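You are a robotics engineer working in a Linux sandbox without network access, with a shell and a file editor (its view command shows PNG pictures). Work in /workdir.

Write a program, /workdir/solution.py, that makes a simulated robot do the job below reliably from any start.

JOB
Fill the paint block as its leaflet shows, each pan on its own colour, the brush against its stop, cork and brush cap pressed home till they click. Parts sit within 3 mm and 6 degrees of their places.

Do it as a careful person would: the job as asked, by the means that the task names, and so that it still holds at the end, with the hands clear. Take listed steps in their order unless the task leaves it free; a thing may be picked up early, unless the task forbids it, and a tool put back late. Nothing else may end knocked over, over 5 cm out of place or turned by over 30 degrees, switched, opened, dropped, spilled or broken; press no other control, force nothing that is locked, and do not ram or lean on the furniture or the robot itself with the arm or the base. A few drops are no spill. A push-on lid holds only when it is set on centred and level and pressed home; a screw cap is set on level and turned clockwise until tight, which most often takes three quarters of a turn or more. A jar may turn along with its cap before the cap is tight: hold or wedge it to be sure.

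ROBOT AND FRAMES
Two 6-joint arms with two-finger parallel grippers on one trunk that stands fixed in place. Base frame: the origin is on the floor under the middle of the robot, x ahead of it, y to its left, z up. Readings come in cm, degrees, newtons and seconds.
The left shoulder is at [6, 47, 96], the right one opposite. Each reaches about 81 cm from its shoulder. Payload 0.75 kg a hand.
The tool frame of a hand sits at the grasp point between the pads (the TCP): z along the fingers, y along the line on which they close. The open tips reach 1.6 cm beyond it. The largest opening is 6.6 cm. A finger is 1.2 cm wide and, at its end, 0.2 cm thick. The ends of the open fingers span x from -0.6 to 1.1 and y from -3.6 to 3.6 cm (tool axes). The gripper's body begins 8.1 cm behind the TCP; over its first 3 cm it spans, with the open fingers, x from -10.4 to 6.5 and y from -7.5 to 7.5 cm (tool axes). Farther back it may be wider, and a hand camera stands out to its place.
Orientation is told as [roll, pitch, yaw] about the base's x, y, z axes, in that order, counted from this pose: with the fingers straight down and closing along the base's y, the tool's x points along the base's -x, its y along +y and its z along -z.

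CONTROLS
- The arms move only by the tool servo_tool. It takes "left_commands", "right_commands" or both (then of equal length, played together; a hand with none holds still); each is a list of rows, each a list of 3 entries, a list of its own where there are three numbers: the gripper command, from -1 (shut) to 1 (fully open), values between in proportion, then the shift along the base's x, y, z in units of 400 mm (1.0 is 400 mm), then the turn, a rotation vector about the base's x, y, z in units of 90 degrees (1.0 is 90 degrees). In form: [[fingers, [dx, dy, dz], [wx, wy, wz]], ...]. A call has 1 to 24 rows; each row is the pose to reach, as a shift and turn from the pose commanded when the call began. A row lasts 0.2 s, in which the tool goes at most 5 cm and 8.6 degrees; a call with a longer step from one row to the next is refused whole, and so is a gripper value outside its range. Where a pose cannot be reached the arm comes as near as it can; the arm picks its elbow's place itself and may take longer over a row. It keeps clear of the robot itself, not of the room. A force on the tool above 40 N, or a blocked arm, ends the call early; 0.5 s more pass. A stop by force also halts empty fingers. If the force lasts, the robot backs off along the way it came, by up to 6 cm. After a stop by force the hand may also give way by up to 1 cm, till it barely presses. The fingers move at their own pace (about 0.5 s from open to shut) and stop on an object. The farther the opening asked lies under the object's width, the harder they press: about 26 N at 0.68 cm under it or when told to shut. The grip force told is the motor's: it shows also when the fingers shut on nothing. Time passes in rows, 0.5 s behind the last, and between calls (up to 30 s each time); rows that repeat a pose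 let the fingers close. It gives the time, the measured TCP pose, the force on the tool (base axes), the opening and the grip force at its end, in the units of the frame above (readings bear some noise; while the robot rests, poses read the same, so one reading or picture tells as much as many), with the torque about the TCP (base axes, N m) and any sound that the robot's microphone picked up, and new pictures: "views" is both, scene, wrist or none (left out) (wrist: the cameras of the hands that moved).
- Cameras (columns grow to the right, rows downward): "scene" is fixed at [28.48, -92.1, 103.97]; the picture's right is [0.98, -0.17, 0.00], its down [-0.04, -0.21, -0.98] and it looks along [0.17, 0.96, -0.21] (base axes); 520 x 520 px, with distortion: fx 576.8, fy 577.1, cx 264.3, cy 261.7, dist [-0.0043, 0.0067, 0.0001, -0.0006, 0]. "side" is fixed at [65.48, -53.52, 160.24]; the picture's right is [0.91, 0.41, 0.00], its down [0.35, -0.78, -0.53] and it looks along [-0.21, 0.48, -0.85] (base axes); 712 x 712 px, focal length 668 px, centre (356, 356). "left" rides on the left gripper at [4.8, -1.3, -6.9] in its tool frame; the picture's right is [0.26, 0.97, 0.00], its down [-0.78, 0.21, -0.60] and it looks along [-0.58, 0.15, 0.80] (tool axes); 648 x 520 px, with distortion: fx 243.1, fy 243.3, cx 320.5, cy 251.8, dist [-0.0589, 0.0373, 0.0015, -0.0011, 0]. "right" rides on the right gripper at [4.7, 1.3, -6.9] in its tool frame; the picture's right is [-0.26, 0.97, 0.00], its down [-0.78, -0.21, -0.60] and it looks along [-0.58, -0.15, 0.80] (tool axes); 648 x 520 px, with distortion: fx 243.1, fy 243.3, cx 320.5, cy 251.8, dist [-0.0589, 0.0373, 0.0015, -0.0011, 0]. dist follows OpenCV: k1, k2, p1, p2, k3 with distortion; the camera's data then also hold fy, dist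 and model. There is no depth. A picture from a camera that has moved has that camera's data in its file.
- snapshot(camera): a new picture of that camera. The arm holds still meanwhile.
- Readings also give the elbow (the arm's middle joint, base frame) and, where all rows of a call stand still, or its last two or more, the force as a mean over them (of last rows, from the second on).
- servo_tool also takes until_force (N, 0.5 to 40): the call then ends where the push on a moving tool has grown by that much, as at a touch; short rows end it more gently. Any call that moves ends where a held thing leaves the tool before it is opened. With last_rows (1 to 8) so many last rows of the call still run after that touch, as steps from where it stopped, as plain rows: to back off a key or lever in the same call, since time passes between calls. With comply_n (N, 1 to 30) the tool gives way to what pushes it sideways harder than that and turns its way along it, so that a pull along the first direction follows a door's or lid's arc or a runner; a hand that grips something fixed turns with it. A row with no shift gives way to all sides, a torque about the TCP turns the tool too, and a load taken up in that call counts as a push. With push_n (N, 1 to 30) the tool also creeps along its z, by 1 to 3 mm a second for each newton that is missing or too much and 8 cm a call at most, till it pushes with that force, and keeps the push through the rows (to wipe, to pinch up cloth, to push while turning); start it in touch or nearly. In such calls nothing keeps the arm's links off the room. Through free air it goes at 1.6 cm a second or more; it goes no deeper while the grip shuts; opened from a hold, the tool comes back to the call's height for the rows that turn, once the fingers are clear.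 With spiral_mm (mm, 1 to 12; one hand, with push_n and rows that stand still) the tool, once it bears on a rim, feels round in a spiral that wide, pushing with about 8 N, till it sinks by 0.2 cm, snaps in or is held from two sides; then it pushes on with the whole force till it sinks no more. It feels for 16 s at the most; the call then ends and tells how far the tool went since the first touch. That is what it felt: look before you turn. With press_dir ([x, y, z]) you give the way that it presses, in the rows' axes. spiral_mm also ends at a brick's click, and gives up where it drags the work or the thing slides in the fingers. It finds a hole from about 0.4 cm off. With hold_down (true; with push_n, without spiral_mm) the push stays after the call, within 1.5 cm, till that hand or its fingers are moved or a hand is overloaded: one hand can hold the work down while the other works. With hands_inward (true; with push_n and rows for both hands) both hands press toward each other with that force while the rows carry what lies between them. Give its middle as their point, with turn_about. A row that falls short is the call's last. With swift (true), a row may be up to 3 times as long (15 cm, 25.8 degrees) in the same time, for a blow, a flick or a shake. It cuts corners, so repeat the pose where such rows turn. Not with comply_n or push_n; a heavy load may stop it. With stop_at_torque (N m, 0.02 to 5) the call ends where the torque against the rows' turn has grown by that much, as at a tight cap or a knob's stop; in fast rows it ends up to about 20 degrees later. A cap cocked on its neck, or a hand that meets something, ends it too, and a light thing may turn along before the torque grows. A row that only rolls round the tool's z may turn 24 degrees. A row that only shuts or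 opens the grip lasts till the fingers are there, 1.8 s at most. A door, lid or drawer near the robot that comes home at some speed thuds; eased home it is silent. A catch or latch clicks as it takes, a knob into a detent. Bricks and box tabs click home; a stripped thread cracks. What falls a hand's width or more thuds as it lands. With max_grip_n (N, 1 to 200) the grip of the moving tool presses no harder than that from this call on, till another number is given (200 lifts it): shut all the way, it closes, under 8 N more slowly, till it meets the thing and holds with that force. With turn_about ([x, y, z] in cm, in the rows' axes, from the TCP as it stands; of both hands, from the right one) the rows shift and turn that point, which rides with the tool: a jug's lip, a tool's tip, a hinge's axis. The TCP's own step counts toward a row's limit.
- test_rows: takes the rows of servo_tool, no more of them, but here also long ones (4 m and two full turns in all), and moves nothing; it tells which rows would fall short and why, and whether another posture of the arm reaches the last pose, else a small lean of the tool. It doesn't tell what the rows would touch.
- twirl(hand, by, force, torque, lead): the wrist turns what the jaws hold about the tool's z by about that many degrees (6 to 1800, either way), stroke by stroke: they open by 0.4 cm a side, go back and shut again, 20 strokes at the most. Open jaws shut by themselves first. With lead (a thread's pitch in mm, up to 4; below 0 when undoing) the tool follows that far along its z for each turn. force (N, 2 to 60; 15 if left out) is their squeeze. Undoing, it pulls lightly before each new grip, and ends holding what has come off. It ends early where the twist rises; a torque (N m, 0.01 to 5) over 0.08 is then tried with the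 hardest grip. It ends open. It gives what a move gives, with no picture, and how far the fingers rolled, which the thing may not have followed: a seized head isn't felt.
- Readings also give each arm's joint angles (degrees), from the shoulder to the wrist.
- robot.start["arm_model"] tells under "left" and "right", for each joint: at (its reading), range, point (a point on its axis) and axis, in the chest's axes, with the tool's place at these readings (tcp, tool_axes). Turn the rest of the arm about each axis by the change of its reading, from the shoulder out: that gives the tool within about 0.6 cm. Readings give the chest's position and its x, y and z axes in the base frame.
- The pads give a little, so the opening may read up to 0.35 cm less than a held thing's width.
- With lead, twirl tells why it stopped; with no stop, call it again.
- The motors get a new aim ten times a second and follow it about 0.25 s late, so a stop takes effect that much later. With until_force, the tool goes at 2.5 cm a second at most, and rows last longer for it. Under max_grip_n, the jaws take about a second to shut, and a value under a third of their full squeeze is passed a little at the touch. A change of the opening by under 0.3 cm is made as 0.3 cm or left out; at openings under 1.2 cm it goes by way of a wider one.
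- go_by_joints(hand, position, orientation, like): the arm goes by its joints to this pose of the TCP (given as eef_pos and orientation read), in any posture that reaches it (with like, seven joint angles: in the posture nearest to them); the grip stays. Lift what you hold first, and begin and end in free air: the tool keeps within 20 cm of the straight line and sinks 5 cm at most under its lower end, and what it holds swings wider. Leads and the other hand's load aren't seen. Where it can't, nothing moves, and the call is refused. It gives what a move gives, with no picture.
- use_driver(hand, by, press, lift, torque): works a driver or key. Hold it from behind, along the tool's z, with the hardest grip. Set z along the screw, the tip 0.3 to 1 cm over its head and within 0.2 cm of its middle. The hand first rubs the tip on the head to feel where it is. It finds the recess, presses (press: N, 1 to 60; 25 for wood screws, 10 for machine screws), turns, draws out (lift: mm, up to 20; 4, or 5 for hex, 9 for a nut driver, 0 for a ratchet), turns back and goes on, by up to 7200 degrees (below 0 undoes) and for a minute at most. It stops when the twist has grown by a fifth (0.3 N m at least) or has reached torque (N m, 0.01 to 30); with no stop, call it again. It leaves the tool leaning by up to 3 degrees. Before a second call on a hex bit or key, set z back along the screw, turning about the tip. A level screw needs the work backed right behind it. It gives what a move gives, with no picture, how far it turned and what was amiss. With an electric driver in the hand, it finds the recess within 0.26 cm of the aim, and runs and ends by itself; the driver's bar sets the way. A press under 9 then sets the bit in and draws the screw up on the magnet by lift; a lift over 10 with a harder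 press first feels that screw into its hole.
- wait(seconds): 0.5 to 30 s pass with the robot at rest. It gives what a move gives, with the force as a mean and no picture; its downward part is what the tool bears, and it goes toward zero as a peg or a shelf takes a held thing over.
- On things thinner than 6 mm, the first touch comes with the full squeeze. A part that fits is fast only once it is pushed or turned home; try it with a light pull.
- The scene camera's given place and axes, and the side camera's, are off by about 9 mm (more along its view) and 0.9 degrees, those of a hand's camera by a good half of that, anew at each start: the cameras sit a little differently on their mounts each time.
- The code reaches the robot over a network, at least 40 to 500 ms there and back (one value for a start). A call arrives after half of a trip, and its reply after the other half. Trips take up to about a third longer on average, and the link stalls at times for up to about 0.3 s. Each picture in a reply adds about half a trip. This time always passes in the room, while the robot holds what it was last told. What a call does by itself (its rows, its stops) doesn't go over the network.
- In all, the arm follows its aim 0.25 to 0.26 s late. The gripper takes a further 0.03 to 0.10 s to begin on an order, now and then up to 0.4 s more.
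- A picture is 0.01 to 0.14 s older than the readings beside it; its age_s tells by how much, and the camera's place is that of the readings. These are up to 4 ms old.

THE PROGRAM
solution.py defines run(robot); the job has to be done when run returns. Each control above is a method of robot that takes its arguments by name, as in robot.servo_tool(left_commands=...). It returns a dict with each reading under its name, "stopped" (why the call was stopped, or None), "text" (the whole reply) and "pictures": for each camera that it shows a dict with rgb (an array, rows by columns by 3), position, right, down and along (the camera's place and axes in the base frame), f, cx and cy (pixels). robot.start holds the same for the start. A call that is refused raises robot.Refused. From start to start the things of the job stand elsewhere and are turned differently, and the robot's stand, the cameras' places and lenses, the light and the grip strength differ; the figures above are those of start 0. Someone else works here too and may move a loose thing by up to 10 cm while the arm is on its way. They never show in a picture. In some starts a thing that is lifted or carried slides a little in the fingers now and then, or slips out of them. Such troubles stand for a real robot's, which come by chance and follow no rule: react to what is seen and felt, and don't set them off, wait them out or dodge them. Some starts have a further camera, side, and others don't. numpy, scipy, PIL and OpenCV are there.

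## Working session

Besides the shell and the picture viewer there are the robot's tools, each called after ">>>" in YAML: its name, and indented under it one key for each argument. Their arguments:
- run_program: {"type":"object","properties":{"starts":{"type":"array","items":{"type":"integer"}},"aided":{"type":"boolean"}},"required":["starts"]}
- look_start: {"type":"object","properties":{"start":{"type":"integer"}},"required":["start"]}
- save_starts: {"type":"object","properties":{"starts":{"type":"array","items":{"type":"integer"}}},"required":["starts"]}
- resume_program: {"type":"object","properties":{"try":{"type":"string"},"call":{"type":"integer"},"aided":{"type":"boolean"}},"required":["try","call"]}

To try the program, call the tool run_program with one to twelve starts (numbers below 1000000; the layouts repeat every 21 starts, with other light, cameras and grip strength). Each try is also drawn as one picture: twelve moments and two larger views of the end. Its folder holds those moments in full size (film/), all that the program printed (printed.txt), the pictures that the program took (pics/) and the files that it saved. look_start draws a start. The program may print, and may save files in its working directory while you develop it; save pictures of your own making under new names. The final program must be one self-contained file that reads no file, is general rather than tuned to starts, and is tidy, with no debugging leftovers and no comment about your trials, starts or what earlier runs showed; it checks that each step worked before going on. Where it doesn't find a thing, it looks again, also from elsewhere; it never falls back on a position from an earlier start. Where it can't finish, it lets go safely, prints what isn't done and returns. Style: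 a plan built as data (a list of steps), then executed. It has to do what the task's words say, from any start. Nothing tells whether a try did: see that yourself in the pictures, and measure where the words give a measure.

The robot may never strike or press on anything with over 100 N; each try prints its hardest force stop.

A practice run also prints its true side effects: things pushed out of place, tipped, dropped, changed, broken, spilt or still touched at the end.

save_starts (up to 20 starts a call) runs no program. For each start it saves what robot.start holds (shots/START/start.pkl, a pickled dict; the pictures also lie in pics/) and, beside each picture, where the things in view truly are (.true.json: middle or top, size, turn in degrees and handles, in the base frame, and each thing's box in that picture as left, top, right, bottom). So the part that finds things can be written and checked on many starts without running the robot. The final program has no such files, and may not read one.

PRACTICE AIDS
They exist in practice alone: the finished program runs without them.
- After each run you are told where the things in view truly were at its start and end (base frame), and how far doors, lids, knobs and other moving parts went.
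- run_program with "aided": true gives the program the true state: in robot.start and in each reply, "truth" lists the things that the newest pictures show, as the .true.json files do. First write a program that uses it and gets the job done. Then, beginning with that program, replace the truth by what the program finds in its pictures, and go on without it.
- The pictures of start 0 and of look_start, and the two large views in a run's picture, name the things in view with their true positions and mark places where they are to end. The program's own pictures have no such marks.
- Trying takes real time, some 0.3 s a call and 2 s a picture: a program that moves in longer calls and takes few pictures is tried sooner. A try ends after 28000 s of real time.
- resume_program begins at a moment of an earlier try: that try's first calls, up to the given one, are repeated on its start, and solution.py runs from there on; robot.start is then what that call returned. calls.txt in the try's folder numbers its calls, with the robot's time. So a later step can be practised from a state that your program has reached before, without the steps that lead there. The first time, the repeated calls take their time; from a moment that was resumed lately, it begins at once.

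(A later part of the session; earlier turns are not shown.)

```bash
cd /workdir && cat src/h_scene.py
```

```text
# ---------------------------------------------------------------- keeping track of the table

BLOCK_BODY = box_corners((*-BLOCK_HALF, -BLOCK_HEIGHT), (*BLOCK_HALF, 0))
BLOCK_TOP = np.array(list(product(np.arange(-8.5, 9), np.arange(-6.5, 7), [0])))

# Where each hand looks over the table from (x, y, lean in degrees), and where it waits.
LOOKOUTS = {"left": [(39, 28, 10), (50, 28, 30), (49, 6, 30), (39, 6, 10)],
            "right": [(39, -36, 10), (50, -36, 30), (49, -10, 30), (39, -10, 10)]}
PARKING = {"left": (30, 36, 92), "right": (30, -36, 92)}
DROOP = {"pot": 2.2, "cap": 1.5}                        # room under the parts that can hang far out of the fingers


class Scene:
    """What is known of the table, and the arms' ways of looking at it and moving over it."""

    def __init__(self, robot):
        self.arms = self.left, self.right = [Arm(robot, side) for side in LOOKOUTS]
        self.survey = self.bench = None
        self.station = None                             # the place that the block has been drawn to
        self.mouth_known = False                        # whether the cap's pose has its ends the right way round
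        self.loose = {}                                 # poses of the parts that lie about
        self.lost = {}                                  # last poses of the parts that are not where they were
        self.seated = set()                             # names of the parts that are home
        self.stuck = set()                              # names of the parts that could not be set aside

    @property
    def block(self):
        return self.survey.block

    def home(self, name):
        return self.block @ HOMES[name]

    def bodies(self, names=SIZES):
        poses = dict({name: self.home(name) for name in self.seated}, **self.loose)
        return [carry(pose, body_points(name)) for name, pose in poses.items() if name in names]

    def relief(self, *without):
        """The heights of all things over the table, leaving out the named ones."""
        if self.bench is None:
            return np.full(MAP.shape[:2], 2 * CLUTTER, np.float32)
        bodies, clutter = self.bodies(set(SIZES) - set(without)), self.bench.clutter
        if "block" not in without:
            bodies += [carry(self.block, body) for body in [BLOCK_BODY] + FITTINGS]
        hemmed_in = set(without) & set(self.loose) & (self.stuck | {"brush"})
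        if hemmed_in:
            clutter = clutter & (grown(relief_of(self.bodies(hemmed_in)), 4.0) == 0)
        return np.maximum(np.maximum(self.bench.leaflet, clutter * np.float32(CLUTTER)), relief_of(bodies))

    def on_block(self, point, margin=0.0):
        return (abs(carry(inv(self.block), point)[:2]) < BLOCK_HALF + margin).all()

    # ------------------------------------------------------------ moving

    def park(self, arm):
        if not arm.parked:
            point = np.array(PARKING[arm.side], float)
            self.travel(arm, tool_at(point, arm.bearing(point), 0.15), alone=False)
            arm.parked = True

    def travel(self, arm, goal, alone=True, look=False):
        """Up, across and down to a pose, as low as the things on the way allow. The other arm leaves first."""
        if alone:
            self.park(self.right if arm is self.left else self.left)
        relief, start = grown(self.relief(), 0.8), arm.pose
        if norm(gap(start, goal)[:2]) > 5:
            relief = np.maximum(relief, CLUTTER)
        points = hand_points(arm.reading("grip_width") if arm.part else max(arm.width, arm.reading("grip_width")))
        if arm.part:
            body, down = carry(arm.held, body_points(arm.part)), -goal[2, :3] * DROOP.get(arm.part, 0)
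            points = np.vstack([points, body, body + down])
        final = arm.chain.posture(goal)
        for level in np.arange(min(start[2, 3], goal[2, 3]), TABLE + 26, 0.75):
            ends = [arm.within_reach(shifted(pose, UP * (level - pose[2, 3]))) if level > pose[2, 3] else pose
                    for pose in (start, goal)]
            first, last = arm.joints_for(ends[0], arm.joints), arm.joints_for(ends[1], final)
            first = arm.joints if ends[0] is start else first
            if first is None or last is None:
                continue
            across = np.linspace(first, last, 2 + int(abs(last - first).max() / np.radians(1.2)))
            if headroom(relief, np.array([arm.pose_at(joints) for joints in across]), points).min() > 0.7:
                up = [] if ends[0] is start else arm.line(ends[0], 1.2) + [first]
                down = [] if ends[1] is goal else [last] + arm.line(goal, 1.2, last)
                steps = np.ceil((abs(last - first) / np.radians([3.5, 4, 6, 7, 7, 7])).max())
                ease = np.linspace(0, 1, int(steps) + 3)[1:, None]
                across = list(first + (last - first) * (ease + 3 * ease ** 2 - 2 * ease ** 3) / 2)
                return arm.follow(up + across + down, rest=2 if look else 1, look=look)
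        raise Trouble(f"the {arm.side} arm has no free way there")

    def view_from(self, arm, point, distance, lean=15, swerve=0):
        """Goes to where the hand's camera sees a point from about this far and this side, and takes a picture."""
        ways = list(product(range(0, 55, 5), range(-45, 46, 15), distance + np.arange(0, 17, 4)))
        tools = np.array([tool_at(point, arm.bearing(point) + np.radians(side), np.radians(pitch))
                          @ frame(origin=(-1, 0, -back)) for pitch, side, back in ways])
        costs = abs(np.array(ways) - (lean, swerve, distance)) @ (1, 0.5, 10)
        best = cheapest(arm, tools, costs, grown(self.relief(), 1.0) + 1, OPEN)[1]
        if best is None:
            raise Trouble(f"the {arm.side} hand can't get a look there")
        self.travel(arm, tools[best], look=True)
        return hand_view(arm)

    def nearest_arm(self, point):
        return min(self.arms, key=lambda arm: norm(point - arm.chain.shoulder))

    # ------------------------------------------------------------ looking

    def overview(self, arm, shift=(0, 0, 0)):
        """Pictures of the arm's half of the table."""
        views = []
        arm.width = arm.width if arm.part else OPEN
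        for x, y, lean in LOOKOUTS[arm.side]:
            tools = (tool_at(np.add((x, y, TABLE + 14.5), shift), 0, pitch) for pitch in np.radians(range(lean, 60, 2)))
            self.travel(arm, next(tool for tool in tools if arm.spare(tool) > 0), look=True)
            if arm.mount is arm.drawn_mount:
                mount, share = find_mount(arm, View(arm.reply["pictures"][arm.side]))
                arm.mount = mount if share > 0.7 else arm.mount
            views.append(hand_view(arm))
        arm.cloth = commonest_colour(views)
        return views

    def look_over(self):
        """Finds the block, learns the arms' errors from it, finds the parts and maps the table."""
        if self.loose or self.lost or self.seated:
            return
        for arm in self.arms:
            arm.errors = np.zeros_like(arm.errors)
        views = self.overview(self.left) + self.overview(self.right)
        found = search_block(views)
        if found is None:
            views += self.overview(self.right, (-4, 8, 2)) + self.overview(self.left, (-4, -8, 2))
            found = search_block(views)
        if found is None:
            raise Trouble("the block is not in sight")
        self.survey = Survey(self.arms, place_of(found[0].pose @ found[1].pose))
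        self.survey.update(*found)
        for view in views:
            if view is not found[0]:
                self.learn_from(view)
        self.map_table(views)
        for arm in (self.right, self.left):
            for distance, lean, swerve in ((15, 10, 0), (11, 30, 30), (10, 10, -30), (12, 30, -15)):
                views.append(self.view_from(arm, self.block[:3, 3], distance, lean, swerve))
                if not self.learn_from(views[-1]):
                    raise Trouble("the block has moved")
        self.map_table(views)
        self.loose = find_parts(views, PARTS, lambda name, point: not self.on_block(point))
        self.lost = {name: None for name in PARTS if name not in self.loose}
        self.map_table(views)

    def look_again(self):
        """Finds the parts on the table and maps it anew."""
        if self.loose and not any(arm.part for arm in self.arms):
            views = self.overview(self.left) + self.overview(self.right)
            for name in [name for name, pose in self.loose.items() if not self.on_block(pose[:3, 3])]:
                self.lose(name)
            self.recognise(views)
            self.map_table(views)

    def learn_from(self, view):
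        """Corrects the arm's errors by the block in a picture. Tells whether the block shows there."""
        settle(view)
        fit = fit_block(view, self.block, slack=2.0)
        if fit.share < 0.85:
            place = np.r_[spot_block(view)[:2], self.survey.place[2]]
            if norm(place - self.survey.place) < 8:
                fit = fit_block(view, block_at(place), slack=2.0)
        if fit.share > 0.85 and fit.sought > 160 and not self.survey.update(view, fit):
            raise Trouble("the block has moved")
        return fit.loose_share > 0.8

    def map_table(self, views):
        for view in views:
            settle(view)
            read_colours(view)
        self.bench = Bench(views, [carry(self.block, BLOCK_BODY)] + self.bodies(set(PARTS) - {"brush"}))

    def hiding(self, view):
        """A mask of the parts that may hide some of the block."""
        arm, bodies = view.arm, self.bodies({"pot", "cork", *RODS} & self.seated)
        bodies += [carry(pose, body_points(name, 0.4)) for name, pose in self.loose.items()
                   if self.on_block(pose[:3, 3])]
        if arm.part:
            bodies.append(carry(view.tool @ arm.held, body_points(arm.part, 0.3)))
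        return view.cover([carry(inv(view.pose), body) for body in bodies])

    def track_block(self, view, slack=1.0):
        """Follows the block in a picture. Gives its pose as seen from there, or None if it doesn't show."""
        fit = fit_block(view, self.block, self.seated, self.hiding(view), slack)
        if fit.sought < 45 * slack ** 2 or fit.loose_share < 0.7 or tilt(view.pose @ fit.pose) > 0.12:
            return None
        if not (self.survey.update(view, fit, 0.3 * slack ** 2) or self.survey.update(view, fit, 3.0)):
            return None
        expected, spread = inv(view.pose) @ self.block, np.diag([0.25] * 3 + [0.012] * 3) ** 2
        return view.pose @ nudged(expected, spread @ inv(spread + 4 * fit.covariance) @ gap(expected, fit.pose))

    def find_block(self, arm):
        """Looks for the block around where it was, then all over the table."""
        def pictures():
            for distance, swerve in ((15, 0), (19, 30), (19, -30)):
                yield [self.view_from(arm, self.block[:3, 3], distance, 20, swerve)]
            for each in self.arms:
                yield self.overview(each)

        for views in pictures():
            if self.track_block(views[0], slack=2.0) is not None:
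                return
            found = search_block(views, self.seated)
            if found:
                self.survey.place = place_of(found[0].pose @ found[1].pose)
                self.survey.loosen(3.0)
                if self.survey.update(*found):
                    return
        raise Trouble("the block is not in sight")

    def look(self, arm):
        """Takes in the picture of the arm's last reply: where the block is, and whether any part has gone."""
        view = hand_view(arm)
        view.block = self.track_block(view)
        read_colours(view)
        pixels = view.pixels(carry(self.block, BLOCK_TOP))
        if view.block is None and sample(view.bare, pixels)[view.clear(pixels)].sum() > 12:
            raise Trouble("the block has moved")
        for name, pose in list(self.loose.items()):
            if shows(view, name, pose) and not self.on_block(pose[:3, 3], 3.0):
                image = view.cover([carry(inv(view.pose) @ pose, body_points(name, 0.3))], 0) > view.hidden
                if view.bare[image].mean() > 0.9:
                    self.lose(name)
        return view

    def lose(self, name):
        self.lost[name] = self.loose.pop(name)

    def unseat(self, name):
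        self.seated.remove(name)
        self.loose[name] = self.home(name)

    def taken(self, name, point):
        """Whether what lies at this point must be something else than a lost part."""
        last, others = self.lost[name], [*self.loose.values(), *map(self.home, self.seated)]
        foreign = last is not None and norm(point[:2] - last[:2, 3]) > 13 and self.bench.clutter[cells(point)]
        occupied = any(norm(point[:2] - pose[:2, 3]) < 2 for pose in others)
        return foreign or occupied or self.bench.leaflet[cells(point)] > 2

    def find_on_block(self, views, name):
        """The pose of a lost part that has come to lie on the block, or None."""
        def free(pose):
            apart = all(norm(gap(pose, self.home(other))[:3]) > 1.2 for other in self.seated)
            return apart and self.on_block(pose[:3, 3], 1.0)

        last = [] if self.lost[name] is None else [self.lost[name]]
        heights = TABLE + np.array([2.25] if name in RODS else [1.1, 2.2])
        fits = [fit_seated(view, name, pose) for view in views
                for pose in last + [pose for height in heights for pose in spot_part(view, name, height)] if free(pose)]
        fits = [fit for fit in fits if free(fit.world) and fit.shown > 0.8]
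        best = max(fits, key=lambda fit: fit.merit, default=None)
        return best.world if best and best.merit > 0.45 and best.share > 0.7 else None

    def recognise(self, views):
        """Looks for the lost parts in these pictures."""
        def vacant(name, point):
            return not (self.on_block(point) or self.taken(name, point))

        for view in views:
            read_colours(view)
        found = find_parts(views, list(self.lost), vacant)
        for name in list(self.lost):
            pose = found[name] if name in found else self.find_on_block(views, name)
            if name in found and name not in RODS and fallen(views, name, self.floor_under(pose[:3, 3])) is not None:
                continue
            if pose is not None:
                self.loose[name] = pose
                self.mouth_known &= name != "cap"
                del self.lost[name]

    def floor_under(self, point):
        return np.r_[point[:2], TABLE + BLOCK_HEIGHT * self.on_block(point)]

    def find_fallen(self, views, name):
        """The pose of a lost round part that has fallen over, as two closer pictures show it; else None."""
        points = [self.floor_under(pose[:3, 3]) for view in views for colour in outer_colours(name)
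                  for pose in spot_part(view, name, TABLE, colour)]
        fits = [fit_resting(views, name, point) for k, point in enumerate(points)
                if all(norm(point - other) > 1.5 for other in points[:k])]
        fits = [(merit, middle(name, pose)) for merit, pose in fits if merit > 0.5]
        points = [point for _, point in sorted(fits, key=lambda fit: -fit[0]) if not self.taken(name, point)]
        if not points:
            return None
        arm, close = self.nearest_arm(points[0]), []
        arm.width = OPEN
        for swerve in (-45, 45):
            self.view_from(arm, points[0], 8, 25, swerve)
            close.append(self.look(arm))
        self.recognise(close)
        return fallen(close, name, self.floor_under(points[0])) if name in self.lost else None

    def search(self):
        """Looks for lost parts around where they were, then all over the table.

        Gives the name and the pose of one that has fallen over, or None when all are found.
        """
        def pictures():
            for pose in [pose for pose in self.lost.values() if pose is not None]:
                arm = self.nearest_arm(pose[:3, 3])
                arm.width = OPEN
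                yield [self.view_from(arm, pose[:3, 3] + along(arm.bearing(pose[:3, 3])) * ahead, 15, lean)
                       for ahead, lean in ((2, 25), (-4, 5))]
            for shift in ((0, 0, 0), (-5, 7, -3)):
                for arm in sorted(self.arms, key=lambda arm: arm.parked):
                    yield self.overview(arm, shift)

        for views in pictures() if self.lost else ():
            self.recognise(views)
            for name in [name for name in self.lost if name not in RODS]:
                pose = self.find_fallen(views, name) if name in self.lost else None
                if pose is not None:
                    return name, pose
            if not self.lost:
                return None
        if self.lost:
            raise Trouble(f"not in sight: {', '.join(self.lost)}")
```

```bash
cd /workdir && cat src/k_job.py src/l_run.py src/j_block.py
```

```text
# ---------------------------------------------------------------- the steps of the job

def way_in(name):
    """A round part's way home in three moves, each a list of (ahead, up, tipped in degrees) from its home.

    It comes tipped, so that its low edge dips into the well and is led to the middle by the well's far wall.
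    """
    if name == "cork":
        return [(-0.1, 1.36, 5)], [(-0.1 + 0.02 * k, 1.36 - 0.2 * k, 5) for k in range(1, 6)], [(0, -0.04, 0)]
    low = 0.1 * SIZES[name][0]
    slide = zip(*[np.interp(range(9), [0, 3, 8], knots) for knots in ([-0.3, -0.28, 0.12], [0.9 + low, 0.65, 0.25])])
    return [(-0.3, 1.0 + low, 6)], [(x, z, 6) for x, z in slide], [(-0.1 if name == "pot" else 0, 0.05, 0)]


def offset(ahead, up, tipped=0, aside=0):
    return frame(turn(LEFT * np.radians(tipped)), (ahead, aside, up))


def lies_home(miss):
    ends = carry(miss, [BRUSH_TIP, -BRUSH_TIP]) - [BRUSH_TIP, -BRUSH_TIP]
    return -0.6 < miss[0, 3] < 0.2 and abs(miss[1, 3]) < 0.3 and abs(ends[:, 1]).max() < 0.5 and ends[:, 2].max() < 0.52


class Job(Dragging):
    """The steps. One whose result already holds does nothing."""

    corked = capped = False                             # whether the cork and the cap have clicked

    def bring(self, arm, over):
        """Carries the held part to a pose near its home and looks at both. Gives its home as seen from there."""
        name = arm.part
        for _ in range(3):
            home, relief, reserve = self.berth(name)
            pose = way_to(arm, name, home, inv(arm.held), relief - 0.2, reserve - 1.25)[1]
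            if pose is None:
                raise Trouble(f"the {name} can't be put home as it is held")
            seat = inv(self.block) @ pose
            self.travel(arm, pose @ over @ inv(arm.held), look=True)
            view = self.look(arm)
            if not self.feel(view):
                raise Trouble(f"the {name} sits badly in the fingers")
            if view.block is None:
                self.find_block(arm)
            elif norm(gap(arm.pose @ arm.held, view.block @ seat @ over)[:3]) < 1.2:
                return view.block @ seat
        raise Trouble(f"the {name} doesn't come over its place")

    def guide(self, arm, home, moves, free=False):
        """Leads the held part through poses near its home, one call for each list of them."""
        for move in moves:
            tools = [home @ offset(*point) @ inv(arm.held) for point in move]
            arm.follow(arm.line(tools[0], 0.3) if len(tools) == 1 else arm.through(tools), free=free)

    def insert(self, name):
        """Fetches a round part and lets go of it in its place."""
        arm = self.fetch(name)
        moves = way_in(name)
        home = self.bring(arm, offset(0, moves[0][0][1] + 0.9 + DROOP.get(name, 0) / 2, moves[0][0][2]))
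        self.guide(arm, home, moves[:1], free=True)
        self.guide(arm, home, moves[1:])
        self.let_go(arm)
        return arm

    def inspect(self, arm, name):
        """How a part sits: its pose relative to its home, from the picture just taken or else from a new one."""
        self.loose[name] = self.home(name)
        self.lost.pop(name, None)
        view = self.look(arm)
        if view.block is None:
            self.find_block(arm)
            self.loose[name] = self.home(name)
            self.view_from(arm, middle(name, self.home(name)), 7)
            view = self.look(arm)
        home = (self.block if view.block is None else view.block) @ HOMES[name]
        fit = fit_seated(view, name, home)
        if fit.merit < 0.3:
            self.lose(name)
            raise Trouble(f"the {name} is not in its place")
        self.loose[name] = fit.world
        return inv(home) @ fit.world

    def settle_in(self, name):
        self.seated.add(name)
        del self.loose[name]

    def touch(self, arm, point, alone=True, lean=10):
        """Brings the shut fingertips down to a point."""
        ways = [(pitch, side) for pitch in range(lean - 6, 42, 3) for side in range(-60, 61, 20)]
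        tools = np.array([tool_at(point, arm.bearing(point) + side, pitch) for pitch, side in np.radians(ways)])
        best = cheapest(arm, tools, abs(np.array(ways) - (lean, 0)) @ (1, 0.3), self.relief() - 0.8, 0, 0.5)[1]
        if best is None:
            raise Trouble(f"the {arm.side} fingertips can't get there")
        arm.width = 0
        self.travel(arm, shifted(tools[best], UP * 1.5), alone)
        arm.descend(tools[best], 0.7)

    def seat(self, name):
        """A pan, the dish or the pot goes into its well; if it sticks aslant, its high side is pushed down."""
        if name in self.seated:
            return
        radius, height = SIZES[name]
        arm = self.insert(name)
        for pushes_left in (2, 1, 0):
            miss = self.inspect(arm, name)
            if is_home(miss):
                return self.settle_in(name)
            if not pushes_left or tilt(miss) < 0.04:
                raise Trouble(f"the {name} doesn't sit in its well")
            pose = self.loose[name]
            high = -unit(pose[:3, 2] * (1, 1, 0))
            self.touch(arm, carry(pose, UP * height) + high * (radius / 2 if name in PAINT else radius - 0.15))
            arm.move(shifted(arm.pose, -0.6 * UP - 0.4 * high), 0.2, free=False)
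            arm.lift(1.5)
            arm.width = open_for(name)
            arm.lift(1.5, look=True)

    def cork(self):
        """The cork is set on the pot and pressed till it clicks."""
        if "cork" in self.seated:
            return
        if self.corked:
            arm = self.nearest_arm(self.home("cork")[:3, 3])
        else:
            for each in self.arms:
                each.clicked = False
            arm = self.insert("cork")
            self.inspect(arm, "cork")
        for _ in range(2):
            pose = self.loose.get("cork", self.home("cork"))
            self.touch(arm, carry(pose, UP * (SIZES["cork"][1] - 0.1)) - pose[:3, 2] * (1, 1, 0) * 5)
            for force in (6, 11, 16, 22, 28):
                press({arm: -UP * force})
                self.corked |= arm.clicked
                if self.corked:
                    break
            press({arm: np.zeros(3)})
            arm.lift(1.5)
            arm.width = open_for("cork")
            arm.lift(2.0, look=True)
            if is_home(self.inspect(arm, "cork")) and self.corked:
                return self.settle_in("cork")
        raise Trouble("the cork doesn't click home")

    def lay(self, name):
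        """The brush is laid between its pegs and slid against its stop."""
        if name not in self.loose and name not in self.lost:
            return
        if name in self.loose and lies_home(inv(self.home(name)) @ self.loose[name]):
            self.look_at(self.right, name)
            if lies_home(self.inspect(self.right, name)):
                return self.settle_in(name)
        arm = self.fetch(name)
        home = self.bring(arm, offset(0.6, 1.8))
        arm.reach(home @ offset(0.6, 0.85) @ inv(arm.held), 0.3, 0.22, 3)
        self.guide(arm, home, [[(0.6, 0.15)], [(-0.35, 0.15)], [(-0.35, -0.05)]])
        self.let_go(arm)
        if not lies_home(self.inspect(arm, name)):
            raise Trouble(f"the {name} doesn't lie against its stop")
        self.settle_in(name)

    def face_bristles(self, arm, home):
        """Brings the cap's mouth in front of the brush's tip, by sight. Gives the tip's place from the cap's home."""
        brush = home @ inv(HOMES["cap"]) @ HOMES["brush"]
        tip = carry(inv(home) @ brush, BRUSH_TIP)
        for look, height in enumerate([1.2] + [0.12] * 6):
            arm.move(home @ offset(tip[0] + 2.7, height, 0, tip[1]) @ inv(arm.held), 0.4, look=True)
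            view = hand_view(arm)
            fit = fit_part(view, "brush", brush, [0.3, 0.4, 0.05], [0.01, 0.3, 2], [0.6, 0.7, 0],
                           outline=bristle_outline)
            if fit.share > 0.7 and fit.sought > 16:
                tip = carry(inv(home) @ fit.world, BRUSH_TIP)
            elif look == 0:
                break
            felt, miss = self.feel(view), carry(inv(home) @ arm.pose @ arm.held, CAP_MOUTH) - tip
            if felt and abs(miss[1]) < 0.17 and -0.1 < miss[2] < 0.28:
                return tip
        raise Trouble("the cap doesn't come in front of the bristles")

    def thread(self):
        """The cap takes the bristles in, is lifted over the pegs and left to roll in between them."""
        if "brush" not in self.seated:
            return
        arm = self.fetch("cap")
        home = self.bring(arm, offset(0, 3, 0, 1))
        self.mouth_known = False
        self.unseat("brush")
        x, y, _ = self.face_bristles(arm, home) + 1.55 * AHEAD
        self.guide(arm, home, [[(x, 0.05, 0, y)], [(x - 0.05, 0.7, 0, y / 2)], [(1.8, 0.7)]], free=True)
        self.guide(arm, home, [[(1.7, 0.1)]])
        self.release(arm, 1.0)
        arm.lift(2.5)
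        self.seated.add(CAPPED)
        del self.loose["cap"], self.loose["brush"]

    def cap_on_bristles(self, arm):
        """Looks whether the cap lies in line with the brush. Gives its home, and how far it still is from there."""
        view, home = self.close_look(arm, "cap", 2.5)
        fit = fit_part(view, "cap", home @ offset(1.2, 0), [1.5, 0.3, 0.1], [0.01, 0.7, 3], [1.6, 0.5, 0])
        miss = (inv(home) @ fit.world)[:3, 3]
        if fit.share * colour_merit(view, "cap", fit.world) < 0.4 or not -0.5 < miss[0] < 2.5 or abs(miss[1]) > 0.6:
            self.seated.remove(CAPPED)
            self.loose["brush"], self.lost["cap"] = self.home("brush"), fit.world
            raise Trouble("the cap doesn't lie between its pegs")
        return shifted(home, home[:3, 1] * miss[1] / 2), miss[0]

    def press_cap(self):
        """The cap is held low by its closed end and pressed on till it clicks, while the left hand holds the block."""
        if self.capped:
            return
        arm = self.right
        home, way = self.cap_on_bristles(arm)
        inward, across = -home[:3, 0], home[:3, 1]
        self.touch(self.left, carry(self.block, STEADY), alone=False, lean=30)
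        arm.descend(home @ offset(way + 0.2, -0.18) @ holds_for("cap", STEEPEST)[0][1], 0.8)
        arm.grip(0)
        arm.clicked, start = False, carry(arm.pose, TIP)
        anchors = {self.left: self.left.joints, arm: arm.line(shifted(arm.pose, way / 2 * inward), 1.0)[-1]}
        for force in range(0, 22, 3):
            if not spans(arm, "cap"):
                break
            press({arm: force * (inward + 0.2 * across) - 4 * UP, self.left: -15 * UP - force * inward}, anchors)
            if arm.clicked or norm(carry(arm.pose, TIP) - start - way * inward) > max(way + 0.3, 1.0):
                break
        self.capped = arm.clicked
        press({arm: -2 * UP, self.left: -10 * UP})
        arm.grip(diameter("cap") + 1.3)
        arm.lift(3.5)
        press({self.left: np.zeros(3)})
        self.left.lift(4)
        if not self.capped:
            raise Trouble("the cap doesn't click home")
        self.unseat(CAPPED)

    def look_at(self, arm, name, height=5.0):
        """Takes a close picture of a part's home."""
        arm.width = open_for(name)
        if name in RODS:
            hold = holds_for(name, STEEPEST)[0][1]
            self.travel(arm, shifted(self.home(name) @ hold, UP * height), look=True)
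        else:
            self.view_from(arm, middle(name, self.home(name)), height)

    def close_look(self, arm, name, height):
        """A close picture of a part's home, and that home as seen from there."""
        for _ in range(3):
            self.look_at(arm, name, height)
            before, view = self.survey.place, self.look(arm)
            if view.block is None:
                self.find_block(arm)
            elif extent(self.survey.place - before) < 1.0:
                return view, view.block @ HOMES[name]
        raise Trouble("the block doesn't show from close by")

    def check(self):
        """A last look at all the parts; one that is not home after all is left to be done again."""
        self.right.width = OPEN
        self.view_from(self.right, self.block[:3, 3], 10)
        view = self.look(self.right)
        for name in sorted(self.seated - {"pot", CAPPED}):
            home = (self.block if view.block is None else view.block) @ HOMES[name]
            fit = fit_seated(view, name, home)
            if fit.merit < 0.3 or not is_home(inv(home) @ fit.world):
                arm = self.nearest_arm(home[:3, 3])
                self.look_at(arm, name)
                self.unseat(name)
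                if not is_home(self.inspect(arm, name)):
                    raise Trouble(f"the {name} has come out of its place")
                self.settle_in(name)

    def withdraw(self):
        """Leaves the hands empty and clear of the table."""
        for arm in self.arms:
            self.empty(arm)
        for arm in self.arms:
            self.park(arm)

    def undone(self):
        """The names of the parts that are not home."""
        home = self.seated | set(RODS if self.capped and CAPPED in self.seated else ())
        return [name for name in PARTS if name not in home]
# ---------------------------------------------------------------- the plan

PLAN = [("look over the table", Job.look_over),
        ("draw the block near", Job.draw_block_near),
        *[(f"seat the {name} pan", Job.seat, name) for name in PAINT],
        ("seat the dish", Job.seat, "dish"),
        ("seat the pot", Job.seat, "pot"),
        ("cork the pot", Job.cork),
        ("lay the brush against its stop", Job.lay, "brush"),
        ("lead the cap over the bristles", Job.thread),
        ("press the cap home", Job.press_cap),
        ("see that the capped brush lies against its stop", Job.lay, CAPPED),
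        ("check the filled block", Job.check)]
ATTEMPTS = 6


def attempt(title, action, *arguments):
    """Runs an action and tells whether it went through; whatever stopped it is printed."""
    try:
        action(*arguments)
        return True
    except Exception as trouble:
        print(f"{title}: {trouble}")
        return False


def run(robot):
    """Works through the plan; after a trouble it makes safe and takes the plan from the top again."""
    job, troubles, step = Job(robot), [0] * len(PLAN), 0
    while step < len(PLAN):
        title, action, *arguments = PLAN[step]
        if attempt(title, action, job, *arguments):
            step += 1
            continue
        attempt("make safe", job.recover)
        troubles[step] += 1
        if troubles[step] == ATTEMPTS:
            break
        if troubles[step] == ATTEMPTS // 2:
            attempt("look over the table again", job.look_again)
        step = 0
    attempt("withdraw", job.withdraw)
    if step < len(PLAN):
        print(f"not done: {PLAN[step][0]}; not in place: {', '.join(job.undone()) or 'nothing'}")
    else:
        print("the paint block is filled")
# ---------------------------------------------------------------- drawing the block within easy reach

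STEADY = np.array([-8.4, BED, 0.0])                     # where the left hand holds the block down
WALLS = [(np.array(WELLS[a][:2]), np.array(WELLS[b][:2]), {a, b}) for a in PAINT for b in PAINT
         if 0 < norm(np.subtract(WELLS[a], WELLS[b])) < 6.5]


def beyond_block(places, points):
    """How far points lie outside the block when it stands at these places."""
    offsets = points[:, 0] + 1j * points[:, 1] - (places[..., :1] + 1j * places[..., 1:2])
    offsets = offsets * np.exp(-1j * places[..., 2:])
    return np.hypot(np.maximum(abs(offsets.real) - BLOCK_HALF[0], 0), np.maximum(abs(offsets.imag) - BLOCK_HALF[1], 0))


def extent(step):
    """How far a step of the block's place moves its edge."""
    return norm(step[..., :2], axis=-1) + 12 * abs(step[..., 2])


def routes_from(place, front):
    """Routes of two straight legs to places where the brush's bed faces the robot: start, corner and end."""
    yaw = np.clip(wrap(place[2] + np.pi / 2), -0.17, 0.17) - np.pi / 2
    yaw = place[2] + wrap(yaw - place[2])
    ends = np.array([(*place[:2], yaw), *product(front + np.arange(9.5, 22, 1.5), range(-16, 9, 2), [yaw])])
    shares = np.array(list(product((0, 0.5, 1), repeat=3)))
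    corners = place + shares * (ends[:, None] - place)
    return np.stack(np.broadcast_arrays(place, corners, ends[:, None]), 2)


def course(routes):
    return np.concatenate([np.linspace(routes[..., k, :], routes[..., k + 1, :], 8, axis=-2) for k in (0, 1)], -2)


class Dragging(Hands):
    """The far wells are at the edge of the arms' reach, so the block is drawn nearer before it is filled."""

    def efforts(self, ends):
        """For each place of the block: the work with each round part if it is left or set aside, and the rest."""
        def lean(arm, point):
            return arm.lean_for(np.array([carry(block_at(end), point) for end in ends]))

        left, aside = {}, {}
        for name in set(GRIP_HEIGHTS) & set(self.loose):
            leans = np.array([lean(arm, HOMES[name][:3, 3]) for arm in self.arms])
            strain = 0.04 * np.maximum(leans - 10, 0) + 0.5 * np.maximum(leans - 20, 0)
            far = np.array([[arm.lean_for(self.loose[name][:3, 3]) > STEEPEST - 3] for arm in self.arms])
            left[name], aside[name] = (strain + far).min(0), strain.min(0) + 1
        rest = sum(0.5 * np.maximum(lean(arm, point) - most, 0) for arm, point, most in (
            (self.right, HOMES["brush"][:3, 3], 12), (self.right, (3, BED, 0), 0), (self.left, STEADY, 28)))
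        return left, aside, rest

    def best_route(self):
        """The route that makes the least work in all, and the parts that stand in its way."""
        place = self.survey.place
        routes = routes_from(place, self.bench.front)
        places = course(routes)
        fixed = (self.relief("block", *(set(SIZES) - {"brush"})) > 0).astype(np.uint8)
        border = MAP[fixed > cv2.erode(fixed, disc(CELL))][::4]
        border = border[norm(border[:, :2] - (place[:2] + (self.bench.front + 12, 0)) / 2, axis=1) < 30]
        room = np.array([beyond_block(each, border).min(-1) for each in places])
        left, aside, rest = self.efforts(routes[:, 0, 2])
        legs = extent(np.diff(routes, axis=2))
        costs = (rest[:, None] + (0.02 * legs + 0.5 * (legs > 1.0)).sum(-1)
                 + 10 * np.maximum(np.minimum(room[..., 0], 1.5) - 0.2 - room.min(-1), 0)
                 + 2 * np.maximum(self.bench.front + 9 - places[..., 0].min(-1), 0))
        blocked = {}
        for name in set(self.loose) - {"brush"}:
            radius = 2.2 if name == "cap" else SIZES[name][0]
            clear = beyond_block(places, self.loose[name][None, :2, 3])[..., 0] - radius
            blocked[name] = clear.min(-1) < np.minimum(clear[..., 0] - 0.2, 0.9)
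            costs += np.where(blocked[name], *(each.get(name, np.full(len(rest), usual))[:, None]
                                               for each, usual in ((aside, 2), (left, 0))))
            costs += 100 * blocked[name] * (name in self.stuck)
        best = np.unravel_index(costs.argmin(), costs.shape)
        return routes[best], [name for name in blocked if blocked[name][best]]

    def draw_block_near(self):
        if self.station is not None and (extent(self.survey.place - self.station) < 4 or len(self.seated) > 6):
            return
        self.find_lost()
        for _ in range(30):
            route, in_way = self.best_route()
            legs = extent(np.diff(route, axis=0))
            if legs.sum() < 1.5:
                self.station = self.survey.place
                return
            if in_way:
                swept_over = relief_of([carry(block_at(place), BLOCK_BODY) for place in course(route)])
                name = max(in_way, key=lambda name: abs(self.loose[name][1, 3]) - self.loose[name][0, 3])
                self.set_aside(name, block_at(route[2]), grown(swept_over, 0.5) > 0)
            else:
                self.drag(route[1] if legs[0] > 1.0 else route[2])
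            self.find_lost()
        raise Trouble("the block doesn't come near")

    def best_stroke(self, goal):
        """The pinch of a wall between two wells that takes the block farthest: arm, hold, opening and end place."""
        places = np.linspace(self.survey.place, goal, 9)
        blocks, relief, strokes = np.array([block_at(place) for place in places]), self.relief("block"), []
        for a, b, names in WALLS:
            for lean in range(-10, 41, 10) if not names & self.seated else ():
                hold = tool_at(np.r_[(a + b) / 2, -0.3], heading(b - a) - np.pi / 2, np.radians(lean))
                tools = blocks @ hold
                crowded = crowding(shifted(tools, UP * 0.3), relief, norm(b - a))
                for arm in self.arms:
                    good = (arm.spare(tools) > 0.6) & (crowded < 10)
                    last = np.argmin(np.r_[good, False]) - 1
                    if last > 0:
                        cost = 0.05 * abs(lean) + 0.1 * norm(a + b) + 0.5 * arm.parked - 0.3 * norm(b - a) - 2 * last
                        strokes.append((cost, arm, hold, norm(b - a) - 0.1, tools[:last + 1], places[last]))
        for _, arm, hold, opening, tools, end in sorted(strokes, key=lambda stroke: stroke[0]):
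            joints = [arm.joints_for(tool) for tool in tools]
            if all(each is not None for each in joints) and abs(np.diff(joints, axis=0)).max() < 0.5:
                return arm, hold, opening, end
        raise Trouble("the block can't be pinched")

    def drag(self, goal):
        """One stroke toward a place."""
        arm, hold, arm.width, end = self.best_stroke(goal)
        before = self.survey.place
        self.travel(arm, shifted(self.block @ hold, UP * 4), look=True)
        if self.look(arm).block is None:
            self.find_block(arm)
            return
        if self.lost or extent(self.survey.place - before) > 2:
            return
        arm.descend(self.block @ hold, 0.8)
        wall = arm.width + 0.1 - 2.9
        if abs(arm.grip(0) - wall) > 0.4:
            raise Trouble("the block's wall is not between the fingers")
        hold = inv(self.block) @ arm.pose
        count = int(extent(end - self.survey.place) / 0.7) + 2
        try:
            arm.follow(arm.through([block_at(place) @ hold for place in np.linspace(self.survey.place, end, count)]),
                       rest=2, free=False)
        finally:
            self.survey.place = place_of(arm.pose @ inv(hold))
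            self.survey.loosen(2.0)
        press({arm: np.zeros(3)})
        arm.grip(wall + 2)
        arm.lift(5, look=True)
        if self.track_block(hand_view(arm), slack=2.0) is None:
            self.find_block(arm)
```

```bash
cd /workdir && cat src/g_bench.py smap.py u1.py; grep -n "def find_parts" -A32 src/f_finding.py; grep -n "SPAN" src/*.py
```

```text
# ---------------------------------------------------------------- a map of the table

CELL = 0.25
MAP_LOW, MAP_HIGH = np.array([20.0, -70.0]), np.array([92.0, 56.0])
MAP = np.stack(np.meshgrid(*map(np.arange, MAP_LOW, MAP_HIGH, [CELL] * 2), [TABLE], indexing="ij"), -1)[:, :, 0]
CLUTTER = 2.5                                           # the height taken for whatever is not known
LEAFLET_SLOPE = 2.3


def cells(points):
    index = np.clip(np.rint((points[..., :2] - MAP_LOW) / CELL), 0, np.array(MAP.shape[:2]) - 1).astype(np.int32)
    return index[..., 0], index[..., 1]


def disc(radius):
    return cv2.getStructuringElement(cv2.MORPH_ELLIPSE, (2 * round(radius / CELL) + 1,) * 2)


def grown(layer, radius):
    return cv2.dilate(layer.astype(np.float32), disc(radius))


def room_in(free):
    """How far each cell is from the nearest one that is not free."""
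    return cv2.distanceTransform(free.astype(np.uint8), cv2.DIST_L2, 5) * CELL


def relief_of(bodies):
    """The heights over the table of convex bodies, each given by points that span it."""
    heights = np.zeros(MAP.shape[:2], np.float32)
    for points in sorted(bodies, key=lambda points: points[:, 2].max()):
        outline = cv2.convexHull(np.stack(cells(points)[::-1], -1))
        cv2.fillConvexPoly(heights, outline, float(points[:, 2].max() - TABLE))
    return heights


def headroom(relief, tools, points):
    """How far the lowest of a hand's points stays above a relief, for each of the tool's poses."""
    world = points @ np.swapaxes(tools[..., :3, :3], -1, -2) + tools[..., None, :3, 3]
    return (world[..., 2] - TABLE - relief[cells(world)]).min(-1)


def paper_white(colours, cloth):
    ratios = np.log((colours + 1) / np.minimum(COLOURS["dish"] * cloth / CLOTH, 255))
    return (np.ptp(ratios, axis=-1) < 0.12) & (ratios.mean(-1) > -0.45)


class Bench:
    """Where the table's cloth is free of everything but the kit, and how high the other things stand."""

    def __init__(self, views, kit):
        seen, bare, white = np.zeros((3,) + MAP.shape[:2])
        for view in views:
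            pixels = view.pixels(MAP)
            shown = view.clear(pixels) & (norm(MAP - view.pose[:3, 3], axis=-1) < 48)
            seen += shown
            bare += shown * sample(view.bare.astype(np.float32), pixels)
            white += shown * paper_white(sample(view.smooth, pixels), view.cloth)
        kit = relief_of(kit)
        paper = (white > 0.4 * seen) & (grown(kit, 0.5) == 0)
        _, labels, stats, _ = cv2.connectedComponentsWithStats(
            cv2.morphologyEx(paper.astype(np.uint8), cv2.MORPH_OPEN, disc(0.5)))
        paper = (stats[:, cv2.CC_STAT_WIDTH] * CELL > 12)[labels] & (labels > 0) & (MAP[..., 0] > 50)
        self.leaflet = np.maximum.accumulate(paper).cumsum(0).astype(np.float32) * CELL * LEAFLET_SLOPE
        cloth = (bare > 0.3 * seen) | (grown(kit, 1.5) > 0) | (grown(kit, 3.0) > CLUTTER)
        self.cloth = (cv2.morphologyEx(cloth.astype(np.uint8), cv2.MORPH_CLOSE, disc(0.75)) > 0) & (self.leaflet == 0)
        self.front = np.percentile(MAP[..., 0][bare > 0.5 * seen + 0.5], 1)
        self.cloth &= MAP[..., 0] > self.front
        self.clutter = ~self.cloth & (MAP[..., 0] > self.front + 1.5)


def hand_points(opening, margin=0.0):
    """Points on the fingers, the gripper's body and its cameras, in the tool's frame."""
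    points = []
    for rise in (0, 0.4, 0.8, 1.3, 2, 3, 4.5, 6.5):
        xs = np.linspace(-0.24 - 0.35 * rise - margin, 0.76 + 0.2 * rise + margin, 4)
        ys = opening / 2 + np.array([0, 0.25 + 0.42 * rise + margin])
        points += [(x, side * y, TIP[2] - rise) for x in xs for y in ys for side in (-1, 1)]
    points += [(x, y, -7.8 + margin) for x in (-3.5, 0, 3.5) for y in np.linspace(-7.5, 7.5, 7)]
    points += [(x, y, z + margin) for y in (-2.5, 0, 2.5)
               for x, z in ((-10.7 - margin, -11), (-10.7 - margin, -7.8), (-7, -7.8), (5.3, -6.2), (6.5, -7.8))]
    return np.array(points)


def crowding(tools, relief, opening):
    """A cost for each of the tool's poses that grows as the hand comes near other things; endless if they touch."""
    return sum(np.where(headroom(relief, tools, hand_points(opening, margin)) < -0.3, cost, 0.0)
               for margin, cost in ((0.2, np.inf), (0.55, 12.0), (1.0, 4.0)))


def cheapest(arm, tools, costs, relief, opening, reserve=0.0):
    """Of these poses of the tool, the cheapest that the arm reaches with its hand clear: its cost and index."""
    spare = arm.spare(tools)
    costs = costs + 30 * np.maximum(0.2 - spare, 0) + crowding(tools, relief, opening)
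    costs = np.where(spare > reserve, costs, np.inf)
    reached = (k for k in np.argsort(costs) if costs[k] < np.inf and arm.joints_for(tools[k]) is not None)
    best = next(reached, None)
    return (np.inf, None) if best is None else (costs[best], best)
from sv import *
import sys
def load(run,i):
    place,loose,bd,err,start=pickle.load(open(f'runs/{run}_start{i}/state.pkl','rb'))
    j=Job(Fake(start));j.survey=Survey(j.arms,place);j.loose=dict(loose);j.bench=Bench.__new__(Bench);j.bench.__dict__.update(bd)
    for a,e in zip(j.arms,err):a.errors=e
    return j
def draw(j,f='a.png'):
    r=j.relief();im=np.dstack([np.clip(r*60,0,255)]*3).astype(np.uint8);im[j.bench.clutter&(j.bench.leaflet==0)]=(0,0,200);im[(r==0)&j.bench.cloth]=(120,60,0)
    cv2.imwrite(f,cv2.resize(im[::-1,::-1],None,fx=2,fy=2,interpolation=0))
if __name__=='__main__':draw(load(sys.argv[1],int(sys.argv[2])))
from smap import *
j=load('031',52);p=j.loose['pink'][:3,3];print(p,[a.errors[12:15] for a in j.arms],[np.degrees(a.errors[:6]) for a in j.arms])
relief=j.relief('pink')
for arm in j.arms:
    print(arm.side,arm.lean_for(p),[ (round(c,1),s[:2,3]) for c,s in j.free_spots(arm,'pink',p,j.block)])
    spot=next(j.free_spots(arm,'pink',p,j.block))[1]
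    for lean,hold in holds_for('pink',54)[6:]:
        angles=np.arange(-20,21,10);poses=np.array([squared('pink',j.loose['pink'],arm.bearing(p)+a) for a in np.radians(angles)]);T=poses@hold
        print(lean,'spare',arm.spare(T),'crowd',crowding(T,relief,4.4),[int(arm.joints_for(t) is not None) for t in T],'there',way_to(arm,'pink',spot,hold,relief,.5)[0], np.degrees(arm.chain.posture(T[2])).round() if arm.chain.posture(T[2]) is not None else None)
226:def find_parts(views, names, vacant):
227-    """Poses of the named parts that these pictures show, at places which `vacant` allows."""
228-    sites, poses, merits = [], {}, {}
229-    for name in names:
230-        height, sweep = TABLE + LYING.get(name, [0.0])[0], {"pot": 2.0, "dish": 1.2, "brush": 1.2}.get(name, 0.7)
231-        fits = [fit_lying(view, name, pose, sweep) for view in views
232-                for pose in spot_part(view, name, height) if vacant(name, pose[:3, 3])]
233-        for fit in sorted(fits, key=lambda fit: -fit.merit)[:10]:
234-            site = next((k for k, point in enumerate(sites) if norm(point - fit.world[:2, 3]) < 2), len(sites))
235-            if fit.merit < 0.25 or (name, site) in poses or not vacant(name, fit.world[:3, 3]):
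236-                continue
237-            sites[site:site + 1] = [fit.world[:2, 3]]
238-            others = [fit_lying(view, name, fit.world, 1.0).merit for view in views if shows(view, name, fit.world)]
239-            best = sorted(others + [fit.merit], reverse=True)[:4]
240-            poses[name, site], merits[name, site] = fit.world, np.sum(best) / (len(best) + 0.5)
241-    table = np.array([[merits.get((name, site), 0.0) for site in range(len(sites) + 1)] for name in names])
242-    return {names[i]: poses[names[i], site] for i, site in zip(*linear_sum_assignment(-table)) if table[i, site] > 0.25}
src/d_arm.py:11:SPAN = 60.6                                             # from the shoulder to the wrist, stretched out
src/d_arm.py:129:        return SPAN * np.cos(np.maximum(0.23, 0.2 - np.arcsin(unit(line)[..., 2]))) - norm(line, axis=-1)
```

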